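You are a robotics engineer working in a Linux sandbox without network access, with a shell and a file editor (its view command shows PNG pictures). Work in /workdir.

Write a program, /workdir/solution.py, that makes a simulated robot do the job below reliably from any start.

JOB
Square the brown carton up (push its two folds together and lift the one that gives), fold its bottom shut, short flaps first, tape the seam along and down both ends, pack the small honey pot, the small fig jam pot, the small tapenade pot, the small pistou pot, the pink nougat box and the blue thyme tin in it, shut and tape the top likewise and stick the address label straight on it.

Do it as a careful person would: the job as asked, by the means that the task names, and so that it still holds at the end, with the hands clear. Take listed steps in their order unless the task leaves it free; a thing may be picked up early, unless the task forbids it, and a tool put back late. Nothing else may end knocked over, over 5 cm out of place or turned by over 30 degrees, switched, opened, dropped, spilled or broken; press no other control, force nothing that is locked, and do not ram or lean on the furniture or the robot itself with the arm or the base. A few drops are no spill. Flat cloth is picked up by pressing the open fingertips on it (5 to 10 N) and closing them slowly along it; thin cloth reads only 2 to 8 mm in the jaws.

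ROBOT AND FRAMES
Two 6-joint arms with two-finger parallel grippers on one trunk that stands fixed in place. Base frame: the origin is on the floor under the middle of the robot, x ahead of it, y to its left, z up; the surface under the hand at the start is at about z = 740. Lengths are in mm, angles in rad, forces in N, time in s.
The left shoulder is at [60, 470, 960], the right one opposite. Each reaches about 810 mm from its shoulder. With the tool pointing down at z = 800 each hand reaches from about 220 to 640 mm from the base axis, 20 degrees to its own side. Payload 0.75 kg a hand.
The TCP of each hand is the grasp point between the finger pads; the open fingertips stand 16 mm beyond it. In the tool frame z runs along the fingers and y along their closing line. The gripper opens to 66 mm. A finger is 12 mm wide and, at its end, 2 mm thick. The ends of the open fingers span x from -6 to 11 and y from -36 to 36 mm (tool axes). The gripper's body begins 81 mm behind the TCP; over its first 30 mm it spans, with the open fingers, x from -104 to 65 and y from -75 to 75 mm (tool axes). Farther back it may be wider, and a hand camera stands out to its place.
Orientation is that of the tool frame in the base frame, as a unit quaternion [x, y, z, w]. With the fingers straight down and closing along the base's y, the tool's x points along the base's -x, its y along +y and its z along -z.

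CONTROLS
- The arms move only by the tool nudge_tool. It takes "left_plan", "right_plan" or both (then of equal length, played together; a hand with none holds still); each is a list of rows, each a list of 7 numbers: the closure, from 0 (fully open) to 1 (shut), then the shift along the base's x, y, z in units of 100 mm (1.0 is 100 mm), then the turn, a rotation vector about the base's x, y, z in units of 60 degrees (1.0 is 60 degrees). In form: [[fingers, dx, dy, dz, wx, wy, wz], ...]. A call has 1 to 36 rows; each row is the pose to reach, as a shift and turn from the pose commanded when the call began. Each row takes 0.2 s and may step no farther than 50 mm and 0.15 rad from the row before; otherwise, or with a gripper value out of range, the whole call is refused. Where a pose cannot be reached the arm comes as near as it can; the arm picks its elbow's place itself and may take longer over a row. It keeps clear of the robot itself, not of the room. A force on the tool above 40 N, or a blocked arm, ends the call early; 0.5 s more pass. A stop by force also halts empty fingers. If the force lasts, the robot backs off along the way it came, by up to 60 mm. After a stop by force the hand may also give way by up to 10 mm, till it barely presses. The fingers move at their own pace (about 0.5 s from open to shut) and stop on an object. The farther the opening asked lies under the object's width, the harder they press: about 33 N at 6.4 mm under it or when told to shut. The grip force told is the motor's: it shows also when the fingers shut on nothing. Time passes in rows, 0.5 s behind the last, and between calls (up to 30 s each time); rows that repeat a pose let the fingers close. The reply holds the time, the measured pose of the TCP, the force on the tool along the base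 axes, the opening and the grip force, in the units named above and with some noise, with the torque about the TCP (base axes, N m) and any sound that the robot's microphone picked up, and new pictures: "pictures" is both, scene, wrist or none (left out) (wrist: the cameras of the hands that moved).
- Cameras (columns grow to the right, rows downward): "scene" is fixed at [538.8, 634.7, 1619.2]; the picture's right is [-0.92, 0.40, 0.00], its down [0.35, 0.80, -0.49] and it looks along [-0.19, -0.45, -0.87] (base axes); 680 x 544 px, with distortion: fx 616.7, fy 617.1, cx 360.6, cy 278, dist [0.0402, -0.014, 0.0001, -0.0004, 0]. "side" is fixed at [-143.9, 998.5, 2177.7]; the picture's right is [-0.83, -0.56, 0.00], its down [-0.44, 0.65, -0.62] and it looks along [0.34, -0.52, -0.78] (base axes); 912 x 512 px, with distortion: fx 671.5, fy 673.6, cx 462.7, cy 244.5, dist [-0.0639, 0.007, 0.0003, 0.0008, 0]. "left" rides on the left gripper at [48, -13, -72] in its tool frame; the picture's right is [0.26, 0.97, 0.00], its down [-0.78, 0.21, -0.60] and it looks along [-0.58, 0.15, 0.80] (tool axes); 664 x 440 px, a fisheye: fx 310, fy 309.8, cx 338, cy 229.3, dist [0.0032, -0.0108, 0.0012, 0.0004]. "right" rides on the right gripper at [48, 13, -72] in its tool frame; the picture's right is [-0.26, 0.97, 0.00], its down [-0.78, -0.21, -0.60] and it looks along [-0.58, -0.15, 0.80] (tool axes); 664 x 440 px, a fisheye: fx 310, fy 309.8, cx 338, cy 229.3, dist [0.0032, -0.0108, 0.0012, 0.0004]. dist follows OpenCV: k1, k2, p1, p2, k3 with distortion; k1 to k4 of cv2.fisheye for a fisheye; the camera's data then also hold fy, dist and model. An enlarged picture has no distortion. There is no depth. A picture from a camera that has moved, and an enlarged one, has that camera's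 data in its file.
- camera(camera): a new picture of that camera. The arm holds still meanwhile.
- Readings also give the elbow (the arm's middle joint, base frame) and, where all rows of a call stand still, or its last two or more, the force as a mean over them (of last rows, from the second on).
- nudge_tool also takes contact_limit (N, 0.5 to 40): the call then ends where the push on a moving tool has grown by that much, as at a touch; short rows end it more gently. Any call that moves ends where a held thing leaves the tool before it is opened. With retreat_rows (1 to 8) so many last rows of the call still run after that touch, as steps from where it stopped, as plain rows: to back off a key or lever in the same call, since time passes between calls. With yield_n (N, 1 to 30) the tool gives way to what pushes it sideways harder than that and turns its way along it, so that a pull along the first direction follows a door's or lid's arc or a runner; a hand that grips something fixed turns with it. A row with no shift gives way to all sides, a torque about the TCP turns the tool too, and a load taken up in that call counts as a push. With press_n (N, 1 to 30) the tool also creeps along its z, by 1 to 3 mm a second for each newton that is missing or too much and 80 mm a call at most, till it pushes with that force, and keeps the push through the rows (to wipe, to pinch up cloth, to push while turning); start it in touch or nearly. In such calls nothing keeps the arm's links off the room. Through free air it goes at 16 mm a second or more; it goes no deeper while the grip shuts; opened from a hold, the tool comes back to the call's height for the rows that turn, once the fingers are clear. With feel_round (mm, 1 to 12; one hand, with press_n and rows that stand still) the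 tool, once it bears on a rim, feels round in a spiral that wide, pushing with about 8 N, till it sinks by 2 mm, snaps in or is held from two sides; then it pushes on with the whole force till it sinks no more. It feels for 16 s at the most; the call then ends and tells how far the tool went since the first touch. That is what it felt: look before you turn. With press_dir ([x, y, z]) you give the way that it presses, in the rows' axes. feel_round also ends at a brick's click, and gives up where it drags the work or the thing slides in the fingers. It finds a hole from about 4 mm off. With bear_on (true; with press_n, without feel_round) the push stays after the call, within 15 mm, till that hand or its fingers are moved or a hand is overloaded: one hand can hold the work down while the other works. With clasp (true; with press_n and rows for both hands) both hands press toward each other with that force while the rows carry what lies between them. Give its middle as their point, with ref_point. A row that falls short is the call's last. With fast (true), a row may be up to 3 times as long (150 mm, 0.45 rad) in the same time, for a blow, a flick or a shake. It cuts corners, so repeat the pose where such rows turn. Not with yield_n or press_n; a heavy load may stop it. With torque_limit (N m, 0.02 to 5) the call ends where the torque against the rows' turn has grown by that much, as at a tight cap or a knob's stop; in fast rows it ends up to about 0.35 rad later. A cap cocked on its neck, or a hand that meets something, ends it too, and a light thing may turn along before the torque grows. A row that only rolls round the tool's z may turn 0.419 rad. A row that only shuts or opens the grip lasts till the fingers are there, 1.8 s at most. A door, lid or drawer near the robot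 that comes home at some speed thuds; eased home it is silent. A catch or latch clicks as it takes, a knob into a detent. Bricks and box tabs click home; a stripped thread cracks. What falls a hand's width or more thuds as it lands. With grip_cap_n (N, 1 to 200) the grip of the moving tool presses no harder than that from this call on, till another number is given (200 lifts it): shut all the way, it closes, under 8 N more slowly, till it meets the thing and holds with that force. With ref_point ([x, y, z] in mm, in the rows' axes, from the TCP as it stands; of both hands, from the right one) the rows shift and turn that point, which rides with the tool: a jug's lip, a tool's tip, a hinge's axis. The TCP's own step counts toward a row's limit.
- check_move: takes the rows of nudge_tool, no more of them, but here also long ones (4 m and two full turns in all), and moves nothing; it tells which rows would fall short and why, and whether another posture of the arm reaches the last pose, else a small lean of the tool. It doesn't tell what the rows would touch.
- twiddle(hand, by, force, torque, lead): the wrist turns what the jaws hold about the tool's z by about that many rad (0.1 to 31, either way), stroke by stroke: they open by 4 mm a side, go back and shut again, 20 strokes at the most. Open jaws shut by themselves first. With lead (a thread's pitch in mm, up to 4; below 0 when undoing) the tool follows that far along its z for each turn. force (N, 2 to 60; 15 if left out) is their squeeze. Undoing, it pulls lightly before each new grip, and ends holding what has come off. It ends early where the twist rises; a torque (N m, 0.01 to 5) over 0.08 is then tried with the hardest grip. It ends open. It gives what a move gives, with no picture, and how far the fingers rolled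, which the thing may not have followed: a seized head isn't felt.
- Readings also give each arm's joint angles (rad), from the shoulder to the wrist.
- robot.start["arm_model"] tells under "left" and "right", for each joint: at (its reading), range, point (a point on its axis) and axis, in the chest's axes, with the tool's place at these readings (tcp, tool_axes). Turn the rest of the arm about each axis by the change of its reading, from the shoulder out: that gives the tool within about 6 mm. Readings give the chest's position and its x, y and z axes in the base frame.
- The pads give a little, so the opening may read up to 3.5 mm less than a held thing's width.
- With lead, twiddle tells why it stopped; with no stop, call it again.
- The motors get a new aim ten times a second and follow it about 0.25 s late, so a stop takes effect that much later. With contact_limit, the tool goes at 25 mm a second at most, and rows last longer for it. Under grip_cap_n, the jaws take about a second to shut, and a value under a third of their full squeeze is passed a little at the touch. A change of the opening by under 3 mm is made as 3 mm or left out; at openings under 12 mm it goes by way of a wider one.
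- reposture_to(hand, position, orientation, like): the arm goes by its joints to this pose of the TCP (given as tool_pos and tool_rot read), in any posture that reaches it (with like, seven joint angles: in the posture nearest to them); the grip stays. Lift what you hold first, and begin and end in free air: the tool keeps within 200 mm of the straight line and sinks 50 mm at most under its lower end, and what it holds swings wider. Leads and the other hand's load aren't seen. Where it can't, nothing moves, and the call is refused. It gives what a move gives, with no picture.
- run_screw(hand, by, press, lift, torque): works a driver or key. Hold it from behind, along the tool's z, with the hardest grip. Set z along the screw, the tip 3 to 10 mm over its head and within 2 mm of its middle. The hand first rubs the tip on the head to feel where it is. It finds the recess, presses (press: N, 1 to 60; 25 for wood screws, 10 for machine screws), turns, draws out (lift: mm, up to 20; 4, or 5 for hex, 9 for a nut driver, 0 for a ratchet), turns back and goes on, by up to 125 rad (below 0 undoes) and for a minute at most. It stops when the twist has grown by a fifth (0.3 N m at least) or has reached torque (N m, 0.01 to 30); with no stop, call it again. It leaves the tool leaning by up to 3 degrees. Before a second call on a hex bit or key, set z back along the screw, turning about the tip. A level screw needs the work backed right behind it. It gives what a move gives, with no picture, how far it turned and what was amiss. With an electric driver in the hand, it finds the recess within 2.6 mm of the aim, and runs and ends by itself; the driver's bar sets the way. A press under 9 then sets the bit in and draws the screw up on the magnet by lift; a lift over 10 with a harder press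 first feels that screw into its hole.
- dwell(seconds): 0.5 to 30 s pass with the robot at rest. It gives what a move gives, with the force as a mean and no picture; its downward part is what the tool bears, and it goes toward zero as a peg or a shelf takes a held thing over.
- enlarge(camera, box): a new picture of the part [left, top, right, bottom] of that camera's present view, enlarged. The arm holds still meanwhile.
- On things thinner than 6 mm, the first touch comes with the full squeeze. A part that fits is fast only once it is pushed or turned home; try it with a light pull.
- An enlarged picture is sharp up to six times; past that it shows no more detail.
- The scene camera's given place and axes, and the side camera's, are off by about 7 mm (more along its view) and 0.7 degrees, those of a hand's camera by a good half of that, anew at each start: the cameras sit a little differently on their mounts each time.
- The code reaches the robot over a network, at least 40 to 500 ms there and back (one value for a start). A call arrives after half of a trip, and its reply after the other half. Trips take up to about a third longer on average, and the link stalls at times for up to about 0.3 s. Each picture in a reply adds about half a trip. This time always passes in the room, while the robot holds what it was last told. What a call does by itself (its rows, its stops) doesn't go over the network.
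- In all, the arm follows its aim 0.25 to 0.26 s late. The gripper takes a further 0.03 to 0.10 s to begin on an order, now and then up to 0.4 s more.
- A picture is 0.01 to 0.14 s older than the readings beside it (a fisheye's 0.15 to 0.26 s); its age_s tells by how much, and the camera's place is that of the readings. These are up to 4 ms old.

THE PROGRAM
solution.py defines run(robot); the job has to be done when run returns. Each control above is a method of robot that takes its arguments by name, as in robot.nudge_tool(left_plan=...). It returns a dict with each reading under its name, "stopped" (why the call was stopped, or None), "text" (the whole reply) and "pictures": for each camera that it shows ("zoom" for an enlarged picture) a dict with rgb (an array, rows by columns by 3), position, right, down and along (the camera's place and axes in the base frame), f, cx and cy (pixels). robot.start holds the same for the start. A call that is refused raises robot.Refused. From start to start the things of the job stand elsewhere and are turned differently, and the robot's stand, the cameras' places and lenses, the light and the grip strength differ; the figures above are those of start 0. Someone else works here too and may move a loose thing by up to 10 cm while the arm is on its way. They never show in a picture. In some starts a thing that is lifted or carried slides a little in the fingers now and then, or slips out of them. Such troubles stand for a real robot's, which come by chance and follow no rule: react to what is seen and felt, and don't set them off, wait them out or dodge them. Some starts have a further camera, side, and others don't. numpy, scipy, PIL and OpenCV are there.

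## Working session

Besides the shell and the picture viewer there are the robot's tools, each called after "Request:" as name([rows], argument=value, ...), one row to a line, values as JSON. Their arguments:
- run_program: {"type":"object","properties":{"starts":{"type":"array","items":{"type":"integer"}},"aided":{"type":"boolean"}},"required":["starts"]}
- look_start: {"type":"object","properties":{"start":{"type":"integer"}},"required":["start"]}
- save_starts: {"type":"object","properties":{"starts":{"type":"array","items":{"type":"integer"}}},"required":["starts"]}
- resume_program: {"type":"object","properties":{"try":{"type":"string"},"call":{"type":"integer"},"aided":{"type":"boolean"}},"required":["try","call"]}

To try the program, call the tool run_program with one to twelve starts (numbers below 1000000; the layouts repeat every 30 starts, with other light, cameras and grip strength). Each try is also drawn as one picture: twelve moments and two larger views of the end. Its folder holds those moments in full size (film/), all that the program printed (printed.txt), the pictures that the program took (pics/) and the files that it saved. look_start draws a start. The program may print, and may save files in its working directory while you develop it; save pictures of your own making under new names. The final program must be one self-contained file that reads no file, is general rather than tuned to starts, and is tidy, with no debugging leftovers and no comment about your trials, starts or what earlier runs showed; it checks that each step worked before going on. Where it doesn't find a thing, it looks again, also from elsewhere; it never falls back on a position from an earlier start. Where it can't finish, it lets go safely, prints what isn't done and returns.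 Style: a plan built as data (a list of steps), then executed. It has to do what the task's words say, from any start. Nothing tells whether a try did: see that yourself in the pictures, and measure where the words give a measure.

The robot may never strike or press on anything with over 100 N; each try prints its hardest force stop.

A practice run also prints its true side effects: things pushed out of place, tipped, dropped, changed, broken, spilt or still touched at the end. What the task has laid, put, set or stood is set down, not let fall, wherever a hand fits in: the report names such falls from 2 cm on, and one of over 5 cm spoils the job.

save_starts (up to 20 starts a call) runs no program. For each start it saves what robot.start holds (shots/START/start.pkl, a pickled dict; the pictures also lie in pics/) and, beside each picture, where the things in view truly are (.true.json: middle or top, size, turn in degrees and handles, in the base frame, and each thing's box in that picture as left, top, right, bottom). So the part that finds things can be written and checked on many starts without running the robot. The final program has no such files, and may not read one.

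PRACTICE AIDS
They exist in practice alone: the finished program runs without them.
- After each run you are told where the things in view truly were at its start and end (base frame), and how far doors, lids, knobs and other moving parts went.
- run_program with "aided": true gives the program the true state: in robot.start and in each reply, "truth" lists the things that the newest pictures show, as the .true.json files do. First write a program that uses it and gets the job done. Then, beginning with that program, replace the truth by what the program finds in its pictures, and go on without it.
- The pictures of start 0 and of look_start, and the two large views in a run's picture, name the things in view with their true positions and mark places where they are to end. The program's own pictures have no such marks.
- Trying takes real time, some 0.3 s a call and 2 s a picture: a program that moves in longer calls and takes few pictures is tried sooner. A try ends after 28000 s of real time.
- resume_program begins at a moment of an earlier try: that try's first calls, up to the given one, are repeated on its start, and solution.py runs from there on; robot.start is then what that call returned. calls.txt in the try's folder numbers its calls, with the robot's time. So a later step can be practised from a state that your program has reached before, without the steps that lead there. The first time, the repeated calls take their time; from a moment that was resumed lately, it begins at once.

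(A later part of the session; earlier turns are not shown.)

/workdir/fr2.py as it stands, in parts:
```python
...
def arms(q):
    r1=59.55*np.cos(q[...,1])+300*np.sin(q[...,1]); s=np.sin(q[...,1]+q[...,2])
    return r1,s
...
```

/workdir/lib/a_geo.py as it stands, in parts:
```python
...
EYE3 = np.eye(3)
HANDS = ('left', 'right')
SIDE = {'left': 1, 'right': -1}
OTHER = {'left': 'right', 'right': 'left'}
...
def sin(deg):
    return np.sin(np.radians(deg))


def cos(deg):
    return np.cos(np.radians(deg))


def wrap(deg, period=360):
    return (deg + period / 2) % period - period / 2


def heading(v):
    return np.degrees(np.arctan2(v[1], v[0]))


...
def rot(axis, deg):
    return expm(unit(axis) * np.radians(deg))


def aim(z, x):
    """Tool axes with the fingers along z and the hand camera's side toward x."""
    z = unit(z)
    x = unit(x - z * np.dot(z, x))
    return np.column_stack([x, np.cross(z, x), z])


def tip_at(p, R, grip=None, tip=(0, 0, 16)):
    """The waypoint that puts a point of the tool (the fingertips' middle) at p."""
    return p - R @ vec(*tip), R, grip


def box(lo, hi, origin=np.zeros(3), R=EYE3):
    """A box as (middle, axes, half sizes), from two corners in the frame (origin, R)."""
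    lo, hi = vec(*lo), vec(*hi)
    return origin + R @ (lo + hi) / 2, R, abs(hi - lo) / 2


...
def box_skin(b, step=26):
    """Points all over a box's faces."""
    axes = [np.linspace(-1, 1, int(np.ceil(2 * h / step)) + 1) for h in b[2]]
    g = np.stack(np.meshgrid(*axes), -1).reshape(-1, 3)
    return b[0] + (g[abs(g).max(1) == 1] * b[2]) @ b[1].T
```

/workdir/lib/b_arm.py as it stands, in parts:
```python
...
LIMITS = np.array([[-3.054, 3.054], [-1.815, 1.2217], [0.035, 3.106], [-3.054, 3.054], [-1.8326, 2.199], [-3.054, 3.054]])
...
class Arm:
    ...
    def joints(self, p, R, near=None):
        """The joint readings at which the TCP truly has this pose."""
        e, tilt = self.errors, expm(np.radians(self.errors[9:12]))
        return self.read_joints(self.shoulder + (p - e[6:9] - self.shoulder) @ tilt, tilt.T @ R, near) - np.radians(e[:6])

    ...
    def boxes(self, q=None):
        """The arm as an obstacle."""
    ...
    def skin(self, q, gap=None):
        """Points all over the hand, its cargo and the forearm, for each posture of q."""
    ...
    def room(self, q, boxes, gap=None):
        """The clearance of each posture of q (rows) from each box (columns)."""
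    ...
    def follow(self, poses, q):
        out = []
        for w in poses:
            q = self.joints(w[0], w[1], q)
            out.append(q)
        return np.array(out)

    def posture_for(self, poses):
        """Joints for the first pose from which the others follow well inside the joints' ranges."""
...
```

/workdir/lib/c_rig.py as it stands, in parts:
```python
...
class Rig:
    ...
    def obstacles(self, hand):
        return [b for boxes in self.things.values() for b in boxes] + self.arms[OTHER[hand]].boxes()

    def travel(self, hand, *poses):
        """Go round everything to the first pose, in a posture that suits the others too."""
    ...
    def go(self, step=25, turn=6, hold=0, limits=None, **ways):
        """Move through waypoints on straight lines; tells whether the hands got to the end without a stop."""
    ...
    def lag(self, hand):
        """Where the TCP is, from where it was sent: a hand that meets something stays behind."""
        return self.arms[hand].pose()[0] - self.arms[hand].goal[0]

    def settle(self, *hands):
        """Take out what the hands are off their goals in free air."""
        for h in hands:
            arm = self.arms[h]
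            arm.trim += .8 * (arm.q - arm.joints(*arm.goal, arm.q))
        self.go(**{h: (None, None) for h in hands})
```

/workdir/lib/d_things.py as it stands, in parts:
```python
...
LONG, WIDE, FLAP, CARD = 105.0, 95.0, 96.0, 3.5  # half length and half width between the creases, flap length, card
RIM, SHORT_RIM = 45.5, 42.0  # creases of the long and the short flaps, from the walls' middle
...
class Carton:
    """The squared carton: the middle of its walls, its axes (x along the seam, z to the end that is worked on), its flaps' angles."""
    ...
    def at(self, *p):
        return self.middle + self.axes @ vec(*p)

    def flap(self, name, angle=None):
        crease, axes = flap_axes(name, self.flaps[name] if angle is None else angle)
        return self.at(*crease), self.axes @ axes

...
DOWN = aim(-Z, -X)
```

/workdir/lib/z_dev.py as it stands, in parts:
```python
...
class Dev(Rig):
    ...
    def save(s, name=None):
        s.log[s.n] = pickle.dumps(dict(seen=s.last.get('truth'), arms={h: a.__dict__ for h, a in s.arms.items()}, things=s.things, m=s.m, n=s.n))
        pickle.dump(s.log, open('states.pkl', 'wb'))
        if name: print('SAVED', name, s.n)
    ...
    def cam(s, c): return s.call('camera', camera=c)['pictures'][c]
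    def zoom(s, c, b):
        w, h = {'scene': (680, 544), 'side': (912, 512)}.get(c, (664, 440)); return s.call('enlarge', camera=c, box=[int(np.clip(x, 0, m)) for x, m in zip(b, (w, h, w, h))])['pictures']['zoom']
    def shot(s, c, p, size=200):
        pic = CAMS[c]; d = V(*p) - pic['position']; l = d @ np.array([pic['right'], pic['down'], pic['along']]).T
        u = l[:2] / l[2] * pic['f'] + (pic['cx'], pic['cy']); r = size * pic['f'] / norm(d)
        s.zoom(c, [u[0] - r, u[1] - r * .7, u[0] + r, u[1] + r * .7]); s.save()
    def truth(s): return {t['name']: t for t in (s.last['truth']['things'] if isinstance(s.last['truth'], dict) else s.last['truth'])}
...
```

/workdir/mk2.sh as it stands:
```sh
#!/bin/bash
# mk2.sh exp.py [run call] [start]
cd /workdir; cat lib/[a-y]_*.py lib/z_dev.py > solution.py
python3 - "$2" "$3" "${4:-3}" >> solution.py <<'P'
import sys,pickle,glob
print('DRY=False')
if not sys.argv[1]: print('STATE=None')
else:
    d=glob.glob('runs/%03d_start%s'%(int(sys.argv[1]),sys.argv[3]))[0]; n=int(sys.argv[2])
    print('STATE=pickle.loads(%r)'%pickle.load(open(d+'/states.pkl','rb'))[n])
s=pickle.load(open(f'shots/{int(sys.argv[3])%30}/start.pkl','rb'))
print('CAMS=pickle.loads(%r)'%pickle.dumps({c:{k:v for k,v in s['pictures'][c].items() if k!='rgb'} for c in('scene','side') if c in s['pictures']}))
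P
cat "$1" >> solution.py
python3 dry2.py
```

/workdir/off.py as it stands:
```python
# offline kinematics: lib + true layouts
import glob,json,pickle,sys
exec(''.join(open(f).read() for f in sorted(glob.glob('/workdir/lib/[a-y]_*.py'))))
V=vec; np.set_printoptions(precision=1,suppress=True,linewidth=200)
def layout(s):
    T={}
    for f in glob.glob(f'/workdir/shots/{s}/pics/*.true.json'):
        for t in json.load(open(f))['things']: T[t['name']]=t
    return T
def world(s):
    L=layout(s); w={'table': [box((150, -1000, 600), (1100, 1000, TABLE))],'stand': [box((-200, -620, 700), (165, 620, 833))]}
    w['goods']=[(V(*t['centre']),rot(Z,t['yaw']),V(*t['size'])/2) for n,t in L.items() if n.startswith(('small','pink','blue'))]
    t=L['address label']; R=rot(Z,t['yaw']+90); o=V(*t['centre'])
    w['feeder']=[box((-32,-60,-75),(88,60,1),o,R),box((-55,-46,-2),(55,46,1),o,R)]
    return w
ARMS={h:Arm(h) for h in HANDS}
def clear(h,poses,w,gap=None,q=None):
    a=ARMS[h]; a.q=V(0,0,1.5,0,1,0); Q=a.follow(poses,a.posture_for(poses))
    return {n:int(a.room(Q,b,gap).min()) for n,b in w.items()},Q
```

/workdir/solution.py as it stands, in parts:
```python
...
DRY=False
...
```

```bash
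cd /workdir; cat > t8.py <<'E'
from off import *
SIZES={'pink nougat box':(70,40,28),'blue thyme tin':(62,45,34)}
SLOTS=[('pink nougat box',62,-27,[(180,-30,10),(0,9,-12)]),('blue thyme tin',62,27,[(180,-30,-10),(0,9,12)]),('small honey pot',-65,-31,[(210,24,2)]),('small fig jam pot',-65,31,[(150,24,-4)]),('small tapenade pot',-7,-33,[(150,-18,12)]),('small pistou pot',-7,33,[(210,-18,-12)])]
a=ARMS['left']; a.q=V(0,0,1.5,0,1,0)
cy=float(sys.argv[1])
for s in range(30):
    L=layout(s); w0=world(s); k=Carton(V(392,cy,787),EYE3,(0,0,0,0),90); left=[n for n,*_ in SLOTS]; out=[]
    for n,x,y,opts in SLOTS:
        left.remove(n); obs=k.boxes()+w0['stand']+[(V(*L[m]['centre']),rot(Z,L[m]['yaw']),V(*L[m]['size'])/2*(.9,.9,1)) for m in left]
        size=SIZES.get(n,(49,49,42)); hold=V(-14*(n in SIZES),0,size[2]-18); p0=V(*L[n]['centre'][:2],748); p1=k.at(x,y,-39.5); best=[]
        for yaw,pitch,side in opts:
            Rg=rot(Z,yaw)@aim(-Z,X)@rot(Y,pitch)@rot(X,side)
            W=lambda p,A,up=0:tip_at(p+A@hold+up*Z,A@Rg,None,(3.5,0,16))
            for t in ((L[n]['yaw']+90,L[n]['yaw']-90) if n in SIZES else range(0,360,20)):
                A=rot(Z,t); w=[W(p0,A,60),W(p0,A),W(p0,A,100),W(p0,A,205)]+[W(p0+(p1-p0)*u,rot(Z,wrap(-t)*u)@A,205) for u in(.25,.5,.75,1)]+[W(p1,k.axes)]
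                try: Q=a.follow(w,a.posture_for(w))
                except Trouble: continue
                m=(np.minimum(Q-LIMITS[:,0],LIMITS[:,1]-Q).min(),abs(Q[:,4]).min(),Q[:,2].min()-.5,1.6-abs(np.diff(Q,axis=0)).max(),a.room(Q[1:3],obs,size[1]+15).min()/25)
                best.append((min(m),int(np.argmin(m))))
        out.append('%.2f/%d'%max(best) if best else 'none')
    print(s,*out)
E
python3 t8.py 80
```

```text
0 0.11/0 0.33/2 0.45/0 0.15/0 0.52/1 0.41/0
1 0.48/1 0.33/2 0.45/0 0.15/0 0.52/1 0.41/0
2 0.43/4 0.33/2 0.41/0 0.15/0 0.52/1 0.41/0
3 0.48/1 0.33/2 0.45/0 0.15/0 0.52/1 0.41/0
4 0.42/1 0.33/2 0.45/0 0.15/0 0.52/1 0.41/0
5 0.45/1 0.33/2 0.43/0 0.15/0 0.52/1 0.41/0
6 0.29/0 0.45/0 0.45/0 0.15/0 0.52/1 0.41/0
7 0.06/1 0.45/0 0.45/0 0.15/0 0.52/1 0.41/0
8 0.03/4 0.30/1 0.45/0 0.15/0 0.52/1 0.41/0
9 0.04/4 0.33/2 0.45/0 0.15/0 0.52/1 0.41/0
10 0.30/0 0.33/2 0.45/0 0.15/0 0.52/1 0.41/0
11 0.43/0 0.33/2 0.45/0 0.15/0 0.52/1 0.41/0
12 0.43/0 0.33/2 0.45/0 0.15/0 0.52/1 0.41/0
13 0.40/1 0.29/4 0.45/0 0.15/0 0.52/1 0.41/0
14 0.05/4 0.29/4 0.45/0 0.15/0 0.52/1 0.41/0
15 0.05/4 0.31/4 0.45/0 0.15/0 0.52/1 0.41/0
16 0.06/4 0.29/4 0.45/0 0.15/0 0.52/1 0.41/0
17 0.43/4 0.45/0 0.45/0 0.15/0 0.52/1 0.41/0
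18 0.43/0 0.33/2 0.45/0 0.15/0 0.52/1 0.41/0
19 0.43/4 0.45/0 0.45/0 0.15/0 0.52/1 0.41/0
20 0.43/0 0.45/0 0.42/0 0.15/0 0.52/1 0.41/0
21 0.41/4 0.33/2 0.45/0 0.15/0 0.52/1 0.41/0
22 0.48/1 0.33/2 0.45/0 0.15/0 0.52/1 0.41/0
23 0.48/1 0.33/2 0.45/0 0.15/0 0.52/1 0.41/0
24 0.21/0 0.33/2 0.45/0 0.15/0 0.52/1 0.41/0
25 0.04/4 0.31/4 0.45/0 0.15/0 0.52/1 0.41/0
26 0.47/0 0.31/4 0.45/0 0.15/0 0.52/1 0.41/0
27 0.04/4 0.29/4 0.45/0 0.15/0 0.52/1 0.41/0
28 0.43/1 0.33/2 0.45/0 0.15/0 0.52/1 0.41/0
29 0.48/1 0.33/2 0.45/0 0.15/0 0.52/1 0.41/0
```

```bash
cd /workdir; python3 - <<'E'
s=open('t8.py').read()
import re
s=re.sub(r"SLOTS=.*\n","""SLOTS=[('small honey pot',65,-31,[(330,24,-2)]),('small fig jam pot',65,31,[(30,24,4)]),('small tapenade pot',7,-33,[(150,-18,12)]),('small pistou pot',7,33,[(210,-18,-12)]),('pink nougat box',-62,-27,[(0,-30,-10),(180,9,12)]),('blue thyme tin',-62,27,[(0,-30,10),(180,9,-12)])]\n""",s).replace('-14*(n in','14*(n in')
s=s.replace("    print(s,*out)","    R.append(out)").replace("for s in range(30):","R=[]\nfor s in range(30):")+"for c in zip(*R): print(*sorted(c)[:8])\n"
open('t8.py','w').write(s)
E
python3 t8.py 80 & python3 t8.py 60 > /tmp/o; wait; cat /tmp/o
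```

```text
0.27/0 0.27/0 0.27/0 0.27/0 0.27/0 0.27/0 0.27/0 0.27/0
0.25/0 0.28/0 0.29/0 0.34/4 0.36/0 0.36/0 0.36/0 0.36/0
0.46/4 0.47/0 0.52/1 0.54/0 0.55/1 0.55/1 0.55/1 0.55/1
0.38/0 0.38/0 0.38/0 0.38/0 0.38/0 0.38/0 0.38/0 0.38/0
0.21/0 0.23/2 0.27/0 0.27/0 0.33/2 0.34/0 0.35/0 0.36/0
-1.27/3 0.03/2 0.21/2 0.33/0 0.33/2 0.36/0 0.36/0 0.36/0
0.29/0 0.29/0 0.29/0 0.29/0 0.29/0 0.29/0 0.29/0 0.29/0
0.22/2 0.22/2 0.22/2 0.22/2 0.22/2 0.22/2 0.22/2 0.22/2
0.46/4 0.47/0 0.51/0 0.51/0 0.51/0 0.51/0 0.51/0 0.51/0
0.22/2 0.22/2 0.22/2 0.22/2 0.22/2 0.22/2 0.22/2 0.22/2
0.16/2 0.23/1 0.25/1 0.33/0 0.33/2 0.34/0 0.35/0 0.38/0
-1.26/3 0.03/2 0.21/2 0.30/0 0.30/0 0.30/0 0.30/0 0.30/0
```

```bash
cd /workdir; cat >> exp/h2.py <<'E'
def shove(g,k,h,to,yaw=0,z=20):
    s=SIDE[h]; y0=heading(k.axes[:,0]); m0=k.middle.copy()
    def H(t,out=0,up=0):
        A=rot(Z,y0+(yaw-y0)*min(1,2*t)); m=m0+(V(*to,m0[2])-m0)*t
        return tip_at(m+A@V(0,s*(WIDE+CARD+out),z+up),A@aim(V(0,-s*cos(30),-sin(30)),-Z),0,(-2,0,16))
    g.go(**{h:(None,None,0)}); g.travel(h,H(0,25,25),H(0),H(1)); g.things.pop('carton')
    g.go(**{h:[H(0,5),H(.25),H(.5),H(1)]},step=10); g.P('shoved'); g.go(**{h:H(1,25,25)})
    k.middle,k.axes=V(*to,m0[2]),rot(Z,yaw); g.things['carton']=k.boxes()
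E
cat exp/h2.py > exp/e30.py; cat >> exp/e30.py <<'E'
SIZES={'pink nougat box':(70,40,28),'blue thyme tin':(62,45,34)}
SLOTS=[('small honey pot',65,-31,[(330,24,-2)]),('small fig jam pot',65,31,[(30,24,4)]),('small tapenade pot',7,-33,[(150,-18,12)]),('small pistou pot',7,33,[(210,-18,-12)]),('pink nougat box',-62,-27,[(180,9,12),(0,-30,-10)]),('blue thyme tin',-62,27,[(180,9,-12),(0,-30,10)])]
def run(robot):
    g=Dev(robot); a=g.arms['left']; seen={}
    k=Carton(V(398,26.5,787),rot(Z,1),(0,0,0,0),90); g.things['carton']=k.boxes(); g.things.pop('goods')
    G={'small honey pot':(395,328),'small fig jam pot':(307,326),'small tapenade pot':(393,410),'small pistou pot':(305,408),'pink nougat box':(392,492),'blue thyme tin':(304,490)}
    shape=lambda n,p,yaw:box(-V(*SIZES.get(n,(44,44,42)))*(.5,.5,0),V(*SIZES.get(n,(44,44,42)))*(.5,.5,1),p,rot(Z,yaw))
    for n,p in G.items(): g.things[n]=[shape(n,V(*p,748),91)]
    g.travel('left',tip_at(V(350,330,960),DOWN))
    shove(g,k,'right',(398,75))
    def see():
        g.cam('scene'); T=g.truth()
        if 'brown carton back wall' in T and not DRY:
            f,b=V(*T['brown carton']['centre']),V(*T['brown carton back wall']['centre']); k.middle=(f+b)/2; k.axes=rot(Z,T['brown carton']['yaw']+.8); g.things['carton']=k.boxes(); print('carton',k.middle,T['brown carton']['yaw'])
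    def T(n):
        t=g.truth().get(n,{}); return t.get('centre'),t.get('yaw'),t.get('tilt')
    g.save('station')
    for n,x,y,opts in SLOTS:
        see()
        size=SIZES.get(n,(49,49,42)); hold=V(14*(n in SIZES),0,size[2]-18); gap=lambda more:max(0,1-(size[1]+more)/66)
        W=lambda p,A,Rg,up=0:tip_at(p+A@hold+up*Z,A@Rg,None,(3.5,0,16))
        p0=V(*G[n],748); p1=k.at(x,y,-39.5); g.things.pop(n); u1=np.clip((p0[1]-270)/(p0[1]-p1[1]),0,.5)
        def way(A,Rg): return [W(p0,A,Rg,60),W(p0,A,Rg),W(p0,A,Rg,60)]+[W(p0+(p1-p0)*t,rot(Z,wrap(heading(k.axes[:,0])-heading(A[:,0]))*t)@A,Rg,205) for t in np.linspace(u1,1,4)]+[W(p1,k.axes,Rg)]
        def score(o):
            try: w=way(*o[:2]); Q=a.follow(w,a.posture_for(w))
            except Trouble: return -99
            return min(np.minimum(Q-LIMITS[:,0],LIMITS[:,1]-Q).min(),abs(Q[:,4]).min(),Q[:,2].min()-.5,1.6-abs(np.diff(Q,axis=0)).max(),a.room(Q[1:2],g.obstacles('left'),66).min()/20,.3)-abs(wrap(heading(o[0][:,0])))/3000-.07*o[2]
        o=max(((rot(Z,t),rot(Z,yaw)@aim(-Z,X)@rot(Y,pitch)@rot(X,side),i) for i,(yaw,pitch,side) in enumerate(opts) for t in ((91,271) if n in SIZES else range(0,360,20))),key=score); A,Rg,_=o; w=way(A,Rg); print('DRY',n,heading(A[:,0]),o[2],score(o))
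        g.go(left=(None,None,gap(17))); g.travel('left',*w)
        g.go(left=W(p0,A,Rg,30),step=15); g.settle('left'); g.go(left=w[1],step=8)
        g.go(left=(None,None,1),hold=5,limits=dict(grip_cap_n=12)); print(n,'gap',a.gap,g.last['left_grasp_force'],T(n))
        a.cargo=(box_skin(shape(n,p0,heading(A[:,0])),15)-w[1][0])@w[1][1]; a.load=(.1,V(0,0,16))
        P=(a.skin(a.joints(*w[-1][:2],a.q)[None],size[1]+8)[0]-k.middle)@k.axes; P=P[P[:,2]<RIM+FLAP]; via=-k.axes@((P.min(0)+P.max(0))/2*(1,1,0)); print('DRY via',via)
        Wk=lambda p,up=0:W(p,k.axes,Rg,up)
        g.go(left=[*w[2:6],Wk(p1+via,205)],step=25); print('  up',T(n),a.gap); g.settle('left')
        g.go(left=[Wk(p1+via,56),Wk(p1,50),Wk(p1,10)],step=12); g.go(left=Wk(p1),step=4); print('  down',g.lag('left'),T(n),'want',p1)
        a.cargo=np.zeros((0,3)); a.load=None
        g.go(left=(None,None,gap(9)),hold=3)
        g.go(left=[Wk(p1,40),Wk(p1+via,56),Wk(p1+via,205)],step=15); g.P(str(T(n)))
    g.cam('left'); g.shot('scene',k.middle,200); g.go(left=(None,None),limits=dict(grip_cap_n=200)); see(); g.m['k']=k.__dict__; g.save('packed')
E
./mk2.sh exp/e30.py 55 189 | grep -v "{'carton0': -[0-9]*}"
```

```text
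dry ok, 192 s
travel left 2 legs 0.0s [[25, -4, 111, 0, 74, 17], [25, -4, 111, 0, 74, 17]]
travel right 2 legs 0.1s [[28, 32, 113, -86, -52, 43], [37, 40, 103, -79, -46, 44]]
small honey pot 19.999999999999996 0 0.0931574416223319
travel left 1 legs 0.0s [[25, 5, 135, -12, 19, -163], [48, 44, 80, -9, 35, -164]]
LIMIT 199 left [[25.0, 7.0, 135.0, -15.0, 16.0, -160.0], [25.0, 10.0, 136.0, -19.0, 13.0, -155.0]]
LIMIT 200 left [[25.0, 10.0, 136.0, -19.0, 13.0, -155.0], [25.0, 10.0, 136.0, -19.0, 13.0, -155.0]]
LIMIT 201 left [[25.0, 11.0, 136.0, -23.0, 11.0, -152.0], [25.0, 16.0, 136.0, -42.0, 7.0, -133.0]]
LIMIT 202 left [[25.0, 16.0, 136.0, -42.0, 7.0, -133.0], [25.0, 16.0, 136.0, -42.0, 7.0, -133.0]]
via [-2.6  1.9  0. ]
LIMIT 203 left [[25.0, 12.0, 136.0, -24.0, 11.0, -151.0], [48.0, 29.0, 65.0, -5.0, 64.0, -169.0]]
small fig jam pot 19.999999999999996 0 0.2666632865671929
travel left 3 legs 0.3s [[47, 8, 130, -29, 55, -71], [51, 51, 65, -26, 68, -95]]
via [-4.3  2.   0. ]
small tapenade pot -19.999999999999993 0 0.29333333333333333
travel left 2 legs 0.2s [[-3, 12, 122, 29, 50, -83], [48, 40, 86, 12, 35, -1]]
via [-11.7  -1.    0. ]
small pistou pot 0.0 0 0.2850993560918438
travel left 2 legs 0.2s [[31, 0, 139, -29, 48, 76], [53, 50, 66, -19, 76, 84]]
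via [-11.7   1.    0. ]
pink nougat box -89.00000000000003 0 0.2703333333333333
travel left 2 legs 0.1s [[4, 20, 111, -8, 64, -87], [48, 44, 79, 19, 56, 31]]
via [3.2 5.5 0. ]
blue thyme tin -89.00000000000003 0 0.2614477651257255
travel left 2 legs 0.1s [[8, -7, 149, -21, 31, -72], [51, 49, 69, 0, 78, 42]]
via [ 2.2 -5.5  0. ]
```

```bash
cd /workdir; python3 - <<'E'
s=open('exp/e30.py').read()
s=s.replace("(330,24,-2)","(342,21,-8)")
s=s.replace("return min(np.minimum(Q-LIMITS[:,0],LIMITS[:,1]-Q).min(),abs(Q[:,4]).min(),Q[:,2].min()-.5,1.6-abs(np.diff(Q,axis=0)).max(),a.room(Q[1:2],g.obstacles('left'),66).min()/20,.3)-abs(wrap(heading(o[0][:,0])))/3000-.07*o[2]",
"return -(np.maximum(0,.5-V(np.minimum(Q-LIMITS[:,0],LIMITS[:,1]-Q).min(),abs(Q[:,4]).min(),Q[:,2].min()-.5,1.6-abs(np.diff(Q,axis=0)).max(),a.room(Q[1:2],g.obstacles('left'),66).min()/20))**2).sum()-abs(wrap(heading(o[0][:,0])))/20000-.03*o[2]")
open('exp/e30.py','w').write(s)
E
./mk2.sh exp/e30.py 55 189 | grep -v "{'carton0': -[0-9]*}" | grep -v via
```

```text
dry ok, 192 s
travel left 2 legs 0.0s [[25, -4, 111, 0, 74, 17], [25, -4, 111, 0, 74, 17]]
travel right 2 legs 0.1s [[28, 32, 113, -86, -52, 43], [37, 40, 103, -79, -46, 44]]
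small honey pot 160.0 0 -0.06424046908234653
travel left 1 legs 0.0s [[29, 28, 96, -11, 77, -14], [47, 44, 78, -4, 37, -157]]
near 206 left {'carton0': -47, 'carton1': 1}
near 207 left {'carton0': -47, 'carton1': 1}
near 208 left {'carton0': -47, 'carton1': 1}
near 209 left {'carton0': -45, 'carton1': 1}
small fig jam pot 19.999999999999996 0 -0.08240818102643371
travel left 2 legs 0.2s [[47, 8, 130, -29, 55, -71], [51, 51, 65, -26, 68, -95]]
small tapenade pot -19.999999999999993 0 -0.001
travel left 2 legs 0.1s [[-3, 12, 122, 29, 50, -83], [48, 40, 86, 12, 35, -1]]
small pistou pot 0.0 0 -0.06940033527594384
travel left 2 legs 0.2s [[31, 0, 139, -29, 48, 76], [53, 50, 66, -19, 76, 84]]
pink nougat box -89.00000000000003 0 -0.00862629348763851
travel left 2 legs 0.1s [[4, 20, 111, -8, 64, -87], [48, 44, 79, 19, 56, 31]]
blue thyme tin 91.0 0 -0.06654121924235247
travel left 2 legs 0.1s [[-14, 7, 129, 7, 59, 64], [51, 49, 69, 0, 78, 42]]
```

Request:
resume_program(try="runs/055_start3", call=189, aided=true)

```text
start 3: the program ran to its end; ended at 617 s after 94 calls; force stops 0; side effects: none; picture: runs/056_start3/film.png
truly, at the start (base frame, mm): brown carton middle [440.0, 125.0, 742.0], turned -90.0 degrees; small honey pot middle [395.0, 328.0, 769.0], turned -179.0 degrees; brown carton inside top [400.0, 125.0, 838.0], turned -90.0 degrees; small fig jam pot middle [307.0, 326.0, 769.0], turned -179.0 degrees; small tapenade pot middle [393.0, 410.0, 769.0], turned -179.0 degrees; small pistou pot middle [305.0, 408.0, 769.0], turned -179.0 degrees; pink nougat box middle [392.0, 492.0, 762.0], turned -179.0 degrees; blue thyme tin middle [304.0, 490.0, 765.0], turned -179.0 degrees; address label middle [492.0, -265.0, 815.0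], turned -90.0 degrees; brown carton back bottom flap middle [346.0, -65.0, 752.0], turned to 0.0 degrees (shut 90.0, open 0.0); brown carton back wall middle [440.0, -65.0, 752.0], turned to 178.0 degrees (shut 90.0, open 0.0); brown carton left bottom flap middle [350.0, 135.0, 749.0], turned to 0.0 degrees (shut 90.0, open 0.0); brown carton front bottom flap middle [346.0, 125.0, 742.0], turned to 0.0 degrees (shut 90.0, open 0.0); brown carton left wall middle [440.0, 135.0, 749.0], turned to 2.0 degrees (shut 90.0, open 0.0); preserves board middle [349.0, 409.0, 744.0], turned -179.0 degrees; brown carton back top flap middle [534.0, -65.0, 752.0], turned to 0.0 degrees (shut 90.0, open 0.0)
truly, at the end (base frame, mm): brown carton middle [397.0, 171.0, 787.0], turned -1.0 degrees; small honey pot middle [469.0, 37.0, 768.0], turned 19.0 degrees; brown carton inside top [396.0, 74.0, 748.0], turned -1.0 degrees; small fig jam pot middle [467.0, 103.0, 768.0], turned 160.0 degrees; small tapenade pot middle [409.0, 37.0, 768.0], turned -171.0 degrees; small pistou pot middle [413.0, 106.0, 768.0], turned -179.0 degrees; pink nougat box middle [337.0, 43.0, 761.0], turned -93.0 degrees; blue thyme tin middle [341.0, 102.0, 764.0], turned 88.0 degrees; address label middle [492.0, -265.0, 815.0], turned -90.0 degrees; brown carton back top flap middle [400.0, -23.0, 881.0], turned to -0.2 degrees (shut 90.0, open 0.0); brown carton back wall middle [400.0, -23.0, 787.0], turned to 91.7 degrees (shut 90.0, open 0.0); brown carton left top flap middle [292.0, 75.0, 877.0], turned to -0.0 degrees (shut 90.0, open 0.0); brown carton front top flap middle [397.0, 170.0, 881.0], turned to 1.4 degrees (shut 90.0, open 0.0); brown carton back bottom flap middle [401.0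, 25.0, 742.0], turned to 90.1 degrees (shut 90.0, open 0.0); brown carton right top flap middle [504.0, 73.0, 877.0], turned to 1.1 degrees (shut 90.0, open 0.0); brown carton right bottom flap middle [457.0, 72.0, 745.0], turned to 89.8 degrees (shut 90.0, open 0.0)
truly, parts that move: brown carton back bottom flap turns from 90 (shut) to 0 (open) degrees: 0 at the start, 0 to 90.2 on the way, 90.1 at the end; brown carton back wall turns from 90 (shut) to 0 (open) degrees: 178 at the start, 91.7 to 178 on the way, 91.7 at the end; brown carton left bottom flap turns from 90 (shut) to 0 (open) degrees: 0 at the start, 0 to 90 on the way, 89.8 at the end; brown carton front bottom flap turns from 90 (shut) to 0 (open) degrees: 0 at the start, 0 to 90.2 on the way, 90.1 at the end; brown carton left wall turns from 90 (shut) to 0 (open) degrees: 2 at the start, 2 to 88.3 on the way, 88.3 at the end; brown carton back top flap turns from 90 (shut) to 0 (open) degrees: 0 at the start, -0.2 to 0 on the way, -0.2 at the end; brown carton right bottom flap turns from 90 (shut) to 0 (open) degrees: 90 at the start, 89.8 to 90 on the way, 89.8 at the end; brown carton right wall turns from 90 (shut) to 0 (open) degrees: 88.3 at the start, 88.3 to 88.3 on the way, 88.3 at the end
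8495133136003
small honey pot gap 48.8 9.9 ([395.0, 328.0, 769.0], -179.0, 0)
DRY via [-4.8  2.5  0. ]
  up ([459.0, 45.0, 973.0], 21.0, 1) 48.8
  down [ 0.4 -0.   1.6] ([465.0, 43.0, 772.0], 21.0, 1) want [463.4  42.8 747.5]
#209 ([465.0, 42.0, 768.0], 21.0, 0) [ 1  1 -1] [ 0 -1  5] [397.0, 171.0, 787.0] -1.0 90 Bb=90 Br=90 Tf=1 Tr=1 Wb=92
carton [398.5  74.  787. ] -1.0
DRY small fig jam pot 19.999999999999996 0 -0.08892390452459922
small fig jam pot gap 48.8 9.6 ([307.0, 326.0, 769.0], -179.0, 0)
DRY via [-4.2  2.   0. ]
  up ([456.0, 106.0, 975.0], 160.0, 0) 48.8
  down [ 2.9 -0.8  6.2] ([466.0, 103.0, 777.0], 160.0, 0) want [463.6 104.8 747.5]
#223 ([467.0, 103.0, 768.0], 160.0, 0) [ 2 -1 -2] [ 0 -1  6] [397.0, 171.0, 787.0] -1.0 90 Bb=90 Br=90 Tf=1 Tr=1 Wb=92
carton [398.5  74.  787. ] -1.0
DRY small tapenade pot -19.999999999999993 0 -0.001
small tapenade pot gap 50.5 10.1 ([392.0, 409.0, 769.0], -179.0, 0)
DRY via [-11.7  -1.    0. ]
  up ([392.0, 43.0, 974.0], -159.0, 0) 50.5
  down [ 2.9  1.9 -1.8] ([408.0, 44.0, 769.0], -159.0, 0) want [405.4  41.  747.5]
#237 ([408.0, 44.0, 768.0], -159.0, 0) [ 2  0 -1] [ 0 -1  7] [397.0, 171.0, 787.0] -1.0 90 Bb=90 Br=90 Tf=1 Tr=1 Wb=92
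carton [398.5  74.  787. ] -1.0
DRY small pistou pot 0.0 0 -0.07494501395648881
small pistou pot gap 50.2 9.9 ([306.0, 408.0, 769.0], -179.0, 0)
DRY via [-11.7   1.    0. ]
  up ([396.0, 112.0, 975.0], -179.0, 0) 50.2
  down [ 4.7 -0.4  4. ] ([413.0, 107.0, 775.0], -179.0, 1) want [405.6 107.  747.5]
#251 ([413.0, 106.0, 768.0], -179.0, 0) [ 3  1 -1] [ 1 -1  7] [397.0, 171.0, 787.0] -1.0 90 Bb=90 Br=90 Tf=1 Tr=1 Wb=92
carton [398.5  74.  787. ] -1.0
DRY pink nougat box -89.00000000000003 0 -0.00897059947106774
pink nougat box gap 41.2 10.4 ([393.0, 492.0, 762.0], -179.0, 0)
DRY via [3.2 5.5 0. ]
  up ([339.0, 57.0, 968.0], -90.0, 1) 41.2
  down [ 2.1 -1.4  1. ] ([338.0, 47.0, 766.0], -90.0, 1) want [336.4  47.2 747.5]
#265 ([338.0, 47.0, 761.0], -90.0, 0) [ 2  0 -1] [ 1 -1  8] [397.0, 171.0, 787.0] -1.0 90 Bb=90 Br=90 Tf=1 Tr=1 Wb=92
carton [398.5  74.  787. ] -1.0
DRY blue thyme tin 91.0 0 -0.07102326320668848
blue thyme tin gap 46.5 9.4 ([305.0, 490.0, 766.0], -180.0, 2)
DRY via [ 2.2 -5.5  0. ]
  up ([343.0, 98.0, 970.0], 88.0, 7) 45.5
  down [1.1 0.2 1.9] ([341.0, 102.0, 768.0], 88.0, 6) want [336.6 101.2 747.5]
#279 ([341.0, 102.0, 764.0], 88.0, 0) [1 0 0] [ 1 -1  8] [397.0, 171.0, 787.0] -1.0 90 Bb=90 Br=90 Tf=1 Tr=1 Wb=92
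carton [398.5  74.  787. ] -1.0
SAVED packed 283
```

```bash
cd /workdir
ls runs/056_start3/pics | tail -6; python3 - <<'E'
import glob,cv2,numpy as np
f=sorted(glob.glob('/workdir/runs/056_start3/pics/*left.png'))[-1]; z=sorted(glob.glob('/workdir/runs/056_start3/pics/*zoom.png'))[-1]
a=cv2.imread(f); b=cv2.imread(z); b=cv2.resize(b,None,fx=440/b.shape[0],fy=440/b.shape[0]); cv2.imwrite('/workdir/v/a.png',np.hstack([a,b]))
E
```

```text
346_left.json
346_left.png
347_zoom.json
347_zoom.png
349_scene.json
349_scene.png
```

View /workdir/v/a.png

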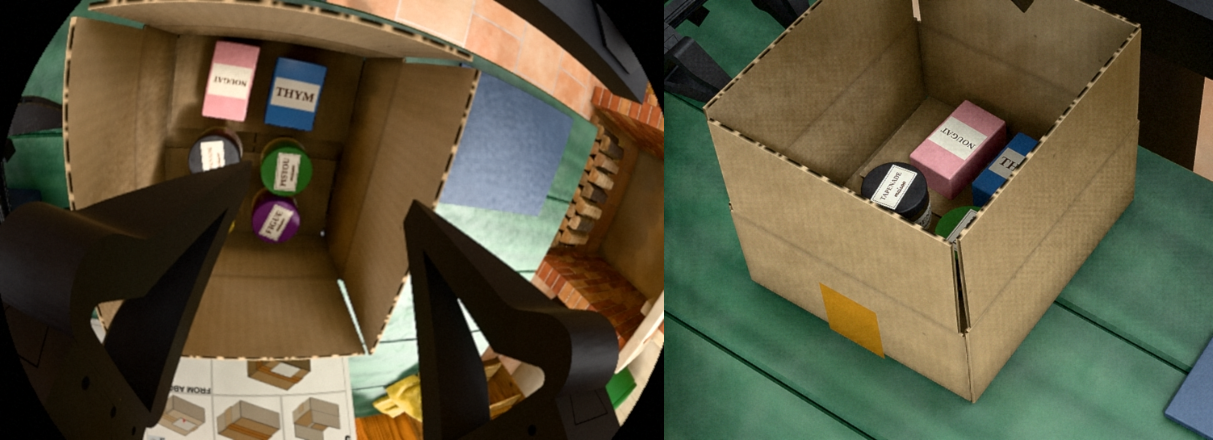

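```bash
cd /workdir; cat exp/e15.py; echo; cat exp/e19.py; echo; cat exp/e9.py; echo; cat exp/e11.py
```

```text
def run(robot):
    g=Rig2(robot,state=STATE); T=g.state(); 
    def ctr():
        T=g.truth(); l,r=(V(*T[f'brown carton {n} bottom flap']['pivot']) for n in SIDES); return (l+r)/2,unit(l-r)
    c,e=ctr(); print(c,e); Q=np.column_stack([np.cross(e,Z),e,Z])
    def H(h,a,t,s=65,off=2):
        k=-SG[h]; R=Q@rot(X,-k*t)@rot(Z,90*k)@DOWN; a=np.radians(a)
        return (c+Q@V(0,k*(105-s*np.sin(a)+off*np.cos(a)),s*np.cos(a)+off*np.sin(a))-R@V(4,0,16),R,1)
    B=lambda *a,**k: {h:H(h,*a,**k) for h in SIDES}
    def P():
        print('  ',*[f'{g.true(h)[0]-g.aim[h][0]} {g.force(h)}' for h in SIDES],end=''); g.state(None)
    g.go(**{h:(g.aim[h][0]+V(-20,-SG[h]*70,130),None) for h in SIDES})
    for h in SIDES:
        p,R,_=H(h,0,45,80,70); g.jump(h,p,R,ik(h,p,R))
    g.go(**B(0,45,65,12),hold=2); g.state(); P()
    for a,t in((15,45),(30,45),(45,45),(30,45),(15,45),(0,45)):
        g.go(**B(a,t,65,5),step=8); P()
    for a,t in((30,45),(60,45),(90,35),(75,40),(60,45),(45,45),(30,45)):
        g.go(**B(a,t,65,5),step=8); P()
    g.state()
    for a,t in((60,45),(90,35),(110,25),(130,15),(110,25),(90,35),(70,40),(50,45)):
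        g.go(**B(a,t,65,5),step=8); P()
        if a==130: g.state()
    g.state()

def run(robot):
    g=Rig2(robot,state=STATE); T=g.state(None); P=lambda:PP(g)
    c0=V(425,27,926.5); c=V(410,-50,926.5); Q0=rot(Z,68.7); Q=np.eye(3)
    def F(k,a,s,off=0,e=0): a=np.radians(a); return V(e,k*(95-s*np.sin(a)+off*np.cos(a)),s*np.cos(a)+off*np.sin(a))
    # yaw by the left long flap
    g.go(left=(g.aim['left'][0]+V(-20,60,50),None),right=(g.aim['right'][0]+V(0,-90,70),None))
    def Y_(f,back=0,grip=1,dz=0):
        q=rot(Z,68.7*(1-f)); R=q@frame(V(-.0,0,-1),Y); R=q@rot(Y,-10*f+15*(1-f))@frame(-Z,Y); return (*tip(c0+(c-c0)*f+q@F(1,0,66)-back*R[:,2]+dz*Z,R),grip)
    g.jump('left',*Y_(0,50)[:2],branch('left',[Y_(f) for f in(0,.5,1)]))
    g.go(left=Y_(0,45,.5)); g.go(left=Y_(0,0,.5)); g.go(left=Y_(0),hold=2); P()
    g.go(left=[Y_(f,dz=2) for f in(0,.2,.4,.6,.8,1)]+[Y_(1)],step=12,turn=.07); P()
    g.go(left=Y_(1,0,.6),hold=2); g.go(left=(Y_(1,40)[0]+V(-10,0,0),None)); g.go(left=(g.aim['left'][0]+V(-60,70,10),None)); g.state(); print(carton(g)); g.save('yawed')

def run(robot):
    g=Rig2(robot,state=STATE); k=g.state(None)['brown carton']; c=V(*k['centre']); c[2]=740; Q=rot(Z,k['yaw']+90)
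    T=lambda t: Q@rot(X,t)@DOWN
    W=lambda y,z: c+Q@V(0,y,z)
    def L(y,z,t): R=Q@rot(X,-t)@rot(Z,90)@DOWN; return (W(y,z)-R@V(9,0,16),R)
    def P(): p,R=g.true('left'); print('  tips',p+R@V(9,0,16)-c,g.force('left'),g.tp('right',-33)-c,g.force('right'),end=''); g.state(None)
    g.go(left=[L(112,40,22),L(112,14,22)],right=[tip(W(-305,40),T(16),-33),tip(W(-305,14),T(16),-33)]); P()
    g.go(left=L(112,2.5,22),right=tip(W(-305,9.5),T(16),-33),step=5,hold=1); P()
    for d in (4,22):
        g.go(left=L(105-d,3,22),right=tip(W(-295+d,9.5),T(16),-33),step=3,hold=1); P()
    def C(a,d,s=0): a=np.radians(a); return W(-105-(190-s)*np.cos(a)+d,3.5+(190-s)*np.sin(a))
    g.go(right=tip(C(7,22),T(16),-33),step=4,hold=3); P()
    g.go(left=L(90,4,24),right=tip(C(11,18),T(45),-33),step=4,turn=.04,hold=3); P()
    for a,s in((20,12),(32,20),(45,25)):
        c=c-12*Y
        g.go(left=L(98,4,24),right=tip(C(a,6,s)-s*.3*Z,T(45),-33),step=5); P()
    g.shot('scene',W(-90,40),300)
    c=c-40*Y
    g.go(left=L(104,4,24),right=tip(C(60,0,25),T(45),-33),step=8,turn=.04); P()
    g.go(left=L(107,8,41),turn=.04); P()
    for a in (75,90):
        g.go(right=tip(C(a,-3,25),T(45),-33),step=8); P()
    g.go(right=tip(C(90,-30,25),T(45),-33),step=4); P(); g.call('dwell',seconds=3); g.state()

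def run(robot):
    g=Rig2(robot,state=STATE); g.state(); c=V(403,22,740); Q=rot(Z,-2)
    T=lambda t: Q@rot(X,t)@DOWN
    W=lambda y,z: c+Q@V(0,y,z)
    def P(): print('  r',g.tp('right',-33)-c,g.tp('right',-33)-g.aim['right'][0]-g.aim['right'][1]@V(0,-33,16),g.force('right'),end=''); g.state(None)
    def C(a,s=0): a=np.radians(a); return W(-105-(190-s)*np.cos(a),3.5+(190-s)*np.sin(a))
    for a in (125,140,150):
        g.go(right=tip(C(a,10)-4*Z,T(25),-33),step=8); P()
    for aa in ((140,130,120),(110,100),(90,),(80,),(70,)):
        g.go(right=[tip(C(a,-1),T(25),-33) for a in aa],step=8); P()
    g.go(right=tip(C(70,-50),T(30),-33),step=25); g.state()
```

```bash
cd /workdir; cat > exp/h3.py <<'E'
def mark(g,k,**f): k.flaps.update(f); g.things['carton']=k.boxes()
def top_short(g,k):
    def H(h,a,off=3,s=65):
        name='far' if h=='left' else 'near'; o,A=k.flap(name,a); out=k.flap(name,0)[1][:,2]; side=k.axes[:,1]*SIDE[h]
        t=np.interp(a,[0,60,112],[5,8,8] if h=='left' else [35,38,32]); lean=np.interp(a,[0,45,80],[25,18,7] if h=='left' else [20,15,7]); e=np.interp(a,[0,45,80],[20,10,-7] if h=='left' else [-20,-10,-7])
        up=cos(t)*(cos(lean)*Z+sin(lean)*side)+sin(t)*out
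        return tip_at(o+s*A[:,1]+off*A[:,2]+e*side,aim(-up,-out),1,(9 if a<t+45 else 4,0,16))
    B=lambda *a:{h:H(h,*a) for h in HANDS}; W=lambda A,*o:{h:[H(h,a,*o) for a in A] for h in HANDS}
    for h in HANDS: g.go(**{h:(None,None,1)}); g.travel(h,H(h,0,35,80),*W((0,60,112))[h])
    g.things.pop('carton')
    g.go(**B(0,14),step=10); g.P()
    for A in((0,15,30),(45,60,75),(90,100),(112,)): g.go(**W(A),step=8,hold=1); g.P()
    g.go(**W((100,90,75,60,48)),step=10); g.P(); g.go(**B(40,25,85)); mark(g,k,far=58,near=58); g.P()
def long_flaps(g,k,tilt,most):
    c=k.at(0,0,RIM); Q=k.axes; P=g.P
    H=lambda z,y=-22: tip_at(c+Q@V(0,y,z),Q@rot(X,max(0,z-100)*.5)@aim(-Z,-Y),0)
    g.go(right=(None,None,0)); g.travel('right',H(120),H(0)); g.go(right=[H(100),H(60)]); g.go(right=H(-10),step=10); P(); mark(g,k,far=96,near=96)
    R0=aim(sin(tilt)*X-cos(tilt)*Z,Z)
    def Rp(h,a,back=0,grip=1):
        o,A=k.flap(h,a); R=Q@rot(X,a*SIDE[h])@R0; return tip_at(o+70*A[:,1]-78*Q[:,0]-back*R[:,2],R,grip)
    g.travel('left',Rp('left',0,65),*[Rp('left',a) for a in(0,40,most)])
    g.go(left=[Rp('left',0,55,.5),Rp('left',0,0,.5)]); g.go(left=Rp('left',0),hold=2); print('gap',g.arms['left'].gap)
    g.go(left=[Rp('left',a) for a in(15,30,45,60,most)],step=10); P(); rest=.58*(most-9)
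    g.go(left=[Rp('left',a) for a in(60,rest)],step=10); g.go(left=Rp('left',rest,0,.6),hold=2); mark(g,k,left=rest); g.go(left=Rp('left',rest,65,.6)); P()
    L=lambda y,z,x=-10: tip_at(c+Q@V(x,y,z),Q@aim(-sin(60)*Y-cos(60)*Z,Z),0)
    g.travel('left',L(130,110),L(60,70),L(-15,0))
    g.go(right=[H(5,-22),H(100,-22),H(120,-22)]); P()
    g.travel('right',Rp('right',0,65),*[Rp('right',a) for a in(0,40,most)])
    g.go(right=[Rp('right',0,55,.5),Rp('right',0,0,.5)]); g.go(right=Rp('right',0),hold=2); print('gap',g.arms['right'].gap)
    g.go(right=[Rp('right',a) for a in(15,30,45,60,most)],step=10); P(); mark(g,k,right=most); z=FLAP*cos(most)
    g.go(left=[L(75,95,15),L(50,66,15)]); P()
    g.go(left=[L(20,z+28,15),L(-15,z+12,15)],step=10); P()
    g.go(left=L(-15,z-2,15),step=8); P()
    g.go(right=Rp('right',most,0,.85),hold=2); g.go(right=Rp('right',most,65,.85)); P()
    for z in (0,-10): g.go(left=L(-15,z,15),step=5,hold=1); P()
    mark(g,k,left=90,right=90,far=90,near=90)
E
cat exp/h2.py exp/h3.py > exp/e31.py; cat >> exp/e31.py <<'E'
def run(robot):
    g=Dev(robot); k=Carton(V(398.5,74,787),rot(Z,0),(0,0,0,0),90); mark(g,k)
    top_short(g,k); g.save('short')
    g.travel('right',tip_at(V(330,-260,980),aim(-Z+.4*Y,-Y)))
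    shove(g,k,'left',(398.5,-48)); g.shot('scene',k.middle,200); g.save('atB')
    long_flaps(g,k,58,71); g.shot('scene',k.middle,200); g.save('shut')
E
./mk2.sh exp/e31.py 56 283
```

```text
s.n; Q = s.arms[h].follow(p, s.arms[h].posture_for(p)); Rig.travel(s, h, *p); s.save()
                                                              ~~~~~~~~~~~~~~~~~~~~~^^^
  File "/workdir/solution.py", line 236, in posture_for
    return max(self.joints(*poses[0][:2]), key=margin)
  File "/workdir/solution.py", line 232, in margin
    Q = self.follow(poses, q)
  File "/workdir/solution.py", line 225, in follow
    q = self.joints(w[0], w[1], q)
  File "/workdir/solution.py", line 169, in joints
    return self.read_joints(self.shoulder + (p - e[6:9] - self.shoulder) @ tilt, tilt.T @ R, near) - np.radians(e[:6])
           ~~~~~~~~~~~~~~~~^^^^^^^^^^^^^^^^^^^^^^^^^^^^^^^^^^^^^^^^^^^^^^^^^^^^^^^^^^^^^^^^^^^^^^^
  File "/workdir/solution.py", line 151, in read_joints
    raise Trouble(f'the {self.name} hand cannot reach {np.round(p)}')
Trouble: the left hand cannot reach [314. -27. 857.]

travel left 2 legs 0.3s [[29, 62, 18, 25, 94, 22], [42, 53, 51, 11, 79, 30]]
travel right 3 legs 1.1s [[82, 36, 73, -40, 53, -71], [71, 53, 58, -33, 55, -90]]
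LIMIT 290 left [[29.0, 56.0, 30.0, 25.0, 88.0, 20.0], [30.0, 50.0, 43.0, 25.0, 81.0, 18.0]]
near 291 left {'card0': -6}
travel right 2 legs 0.2s [[26, -10, 117, 23, 63, -71], [26, -10, 117, 23, 63, -71]]
travel left 3 legs 0.5s [[14, 29, 119, -96, -57, 29], [34, 39, 104, -83, -45, 35]]
travel right 1 legs 0.0s [[47, 28, 68, 8, 75, -43], [50, 40, 70, 1, 68, -39]]
near 310 right {'carton0': -10, 'carton1': -1, 'carton2': -1}
```

```bash
cd /workdir; cat > t9.py <<'E'
from off import *
w=world(3); w.pop('goods')
for cx,cy in((398,-10),(415,-10)):
 for flip in (1,-1):
  for tilt in (50,58,66,75):
    for most in (70,):
      out=[]
      for h in HANDS:
        k=Carton(V(cx,cy,787),EYE3,(96,96,0 if h=='left' else 35,0),90); o=OTHER[h]; w['other']=[k.boxes()[3 if o=='left' else 4]]; w['body']=k.boxes()[:1]
        R0=aim(sin(tilt)*X-cos(tilt)*Z,flip*Z)
        def Rp(a,back=0):
            o,A=k.flap(h,a); R=rot(X,a*SIDE[h])@R0; return tip_at(o+70*A[:,1]-80*X-back*R[:,2],R)
        r,Q=clear(h,[Rp(0,60)]+[Rp(a) for a in np.linspace(0,most,8)]+[Rp(most,60 if h=='right' else 0)],w,10)
        out.append((r['stand'],r['other'],r['body'],int(np.degrees(Q[:,2].min())),int(np.degrees(abs(Q[:,4]).min())),int(np.degrees(np.minimum(Q-LIMITS[:,0],LIMITS[:,1]-Q).min()))))
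      print(cx,cy,flip,tilt,most,out)
E
python3 t9.py
```

```text
398 -10 1 50 70 [(-4, 23, 5, 36, 57, -1), (-6, 13, 5, 26, 56, -5)]
398 -10 1 58 70 [(-8, 34, 4, 52, 61, 5), (-17, 21, 4, 50, 60, 5)]
398 -10 1 66 70 [(-14, 47, 3, 64, 66, 9), (-24, 33, 3, 65, 66, 10)]
398 -10 1 75 70 [(-23, 64, 2, 75, 73, 13), (-28, 46, 2, 78, 73, 15)]
398 -10 -1 50 70 [(12, 3, 6, 36, 57, -1), (-2, 22, 6, 26, 56, -5)]
398 -10 -1 58 70 [(5, 17, 5, 52, 61, 5), (-13, 32, 5, 50, 60, 5)]
398 -10 -1 66 70 [(-2, 35, 4, 64, 66, 9), (-21, 40, 4, 65, 66, 10)]
398 -10 -1 75 70 [(-11, 57, 3, 75, 73, 13), (-26, 47, 3, 78, 73, 15)]
415 -10 1 50 70 [(0, 23, 5, 33, 56, -2), (0, 13, 5, 23, 55, -6)]
415 -10 1 58 70 [(-4, 34, 4, 51, 60, 4), (-4, 21, 4, 49, 59, 4)]
415 -10 1 66 70 [(-13, 47, 3, 63, 65, 9), (-13, 33, 3, 64, 64, 10)]
415 -10 1 75 70 [(-8, 64, 2, 74, 72, 13), (-21, 46, 2, 78, 71, 15)]
415 -10 -1 50 70 [(18, 3, 6, 33, 56, -2), (14, 22, 6, 23, 55, -6)]
415 -10 -1 58 70 [(9, 17, 5, 51, 60, 4), (3, 32, 5, 49, 59, 4)]
415 -10 -1 66 70 [(0, 35, 4, 63, 65, 9), (-4, 40, 4, 64, 64, 10)]
415 -10 -1 75 70 [(-9, 57, 3, 74, 72, 13), (-10, 47, 3, 78, 71, 15)]
```

```bash
cd /workdir; sed -i 's/((398,-10),(415,-10))/((400,-48),(400,-20))/; s/(50,58,66,75)/(60,68,75)/; s/in (70,)/in (60,)/; s/Rp(most,60 if/Rp(most,40 if/' t9.py; python3 t9.py
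```

```text
400 -48 1 60 60 [(-2, 47, 15, 42, 64, 3), (-2, 25, 15, 79, 60, 21)]
400 -48 1 68 60 [(-10, 60, 13, 56, 69, 8), (-10, 36, 13, 88, 66, 24)]
400 -48 1 75 60 [(-21, 72, 11, 65, 74, 11), (-21, 45, 11, 95, 72, 25)]
400 -48 -1 60 60 [(22, 23, 15, 42, 64, 3), (3, 35, 15, 79, 60, 21)]
400 -48 -1 68 60 [(12, 40, 12, 56, 69, 8), (-2, 40, 12, 88, 66, 24)]
400 -48 -1 75 60 [(3, 57, 10, 65, 74, 11), (-5, 46, 10, 95, 72, 25)]
400 -20 1 60 60 [(-2, 47, 15, 58, 63, 10), (-2, 25, 15, 69, 61, 17)]
400 -20 1 68 60 [(-10, 60, 13, 68, 68, 13), (-10, 36, 13, 79, 67, 19)]
400 -20 1 75 60 [(-21, 72, 11, 76, 73, 16), (-21, 45, 11, 87, 73, 21)]
400 -20 -1 60 60 [(22, 23, 15, 58, 63, 10), (3, 35, 15, 69, 61, 17)]
400 -20 -1 68 60 [(12, 40, 12, 68, 68, 13), (-2, 40, 12, 79, 67, 19)]
400 -20 -1 75 60 [(3, 57, 10, 76, 73, 16), (-5, 46, 10, 87, 73, 21)]
```

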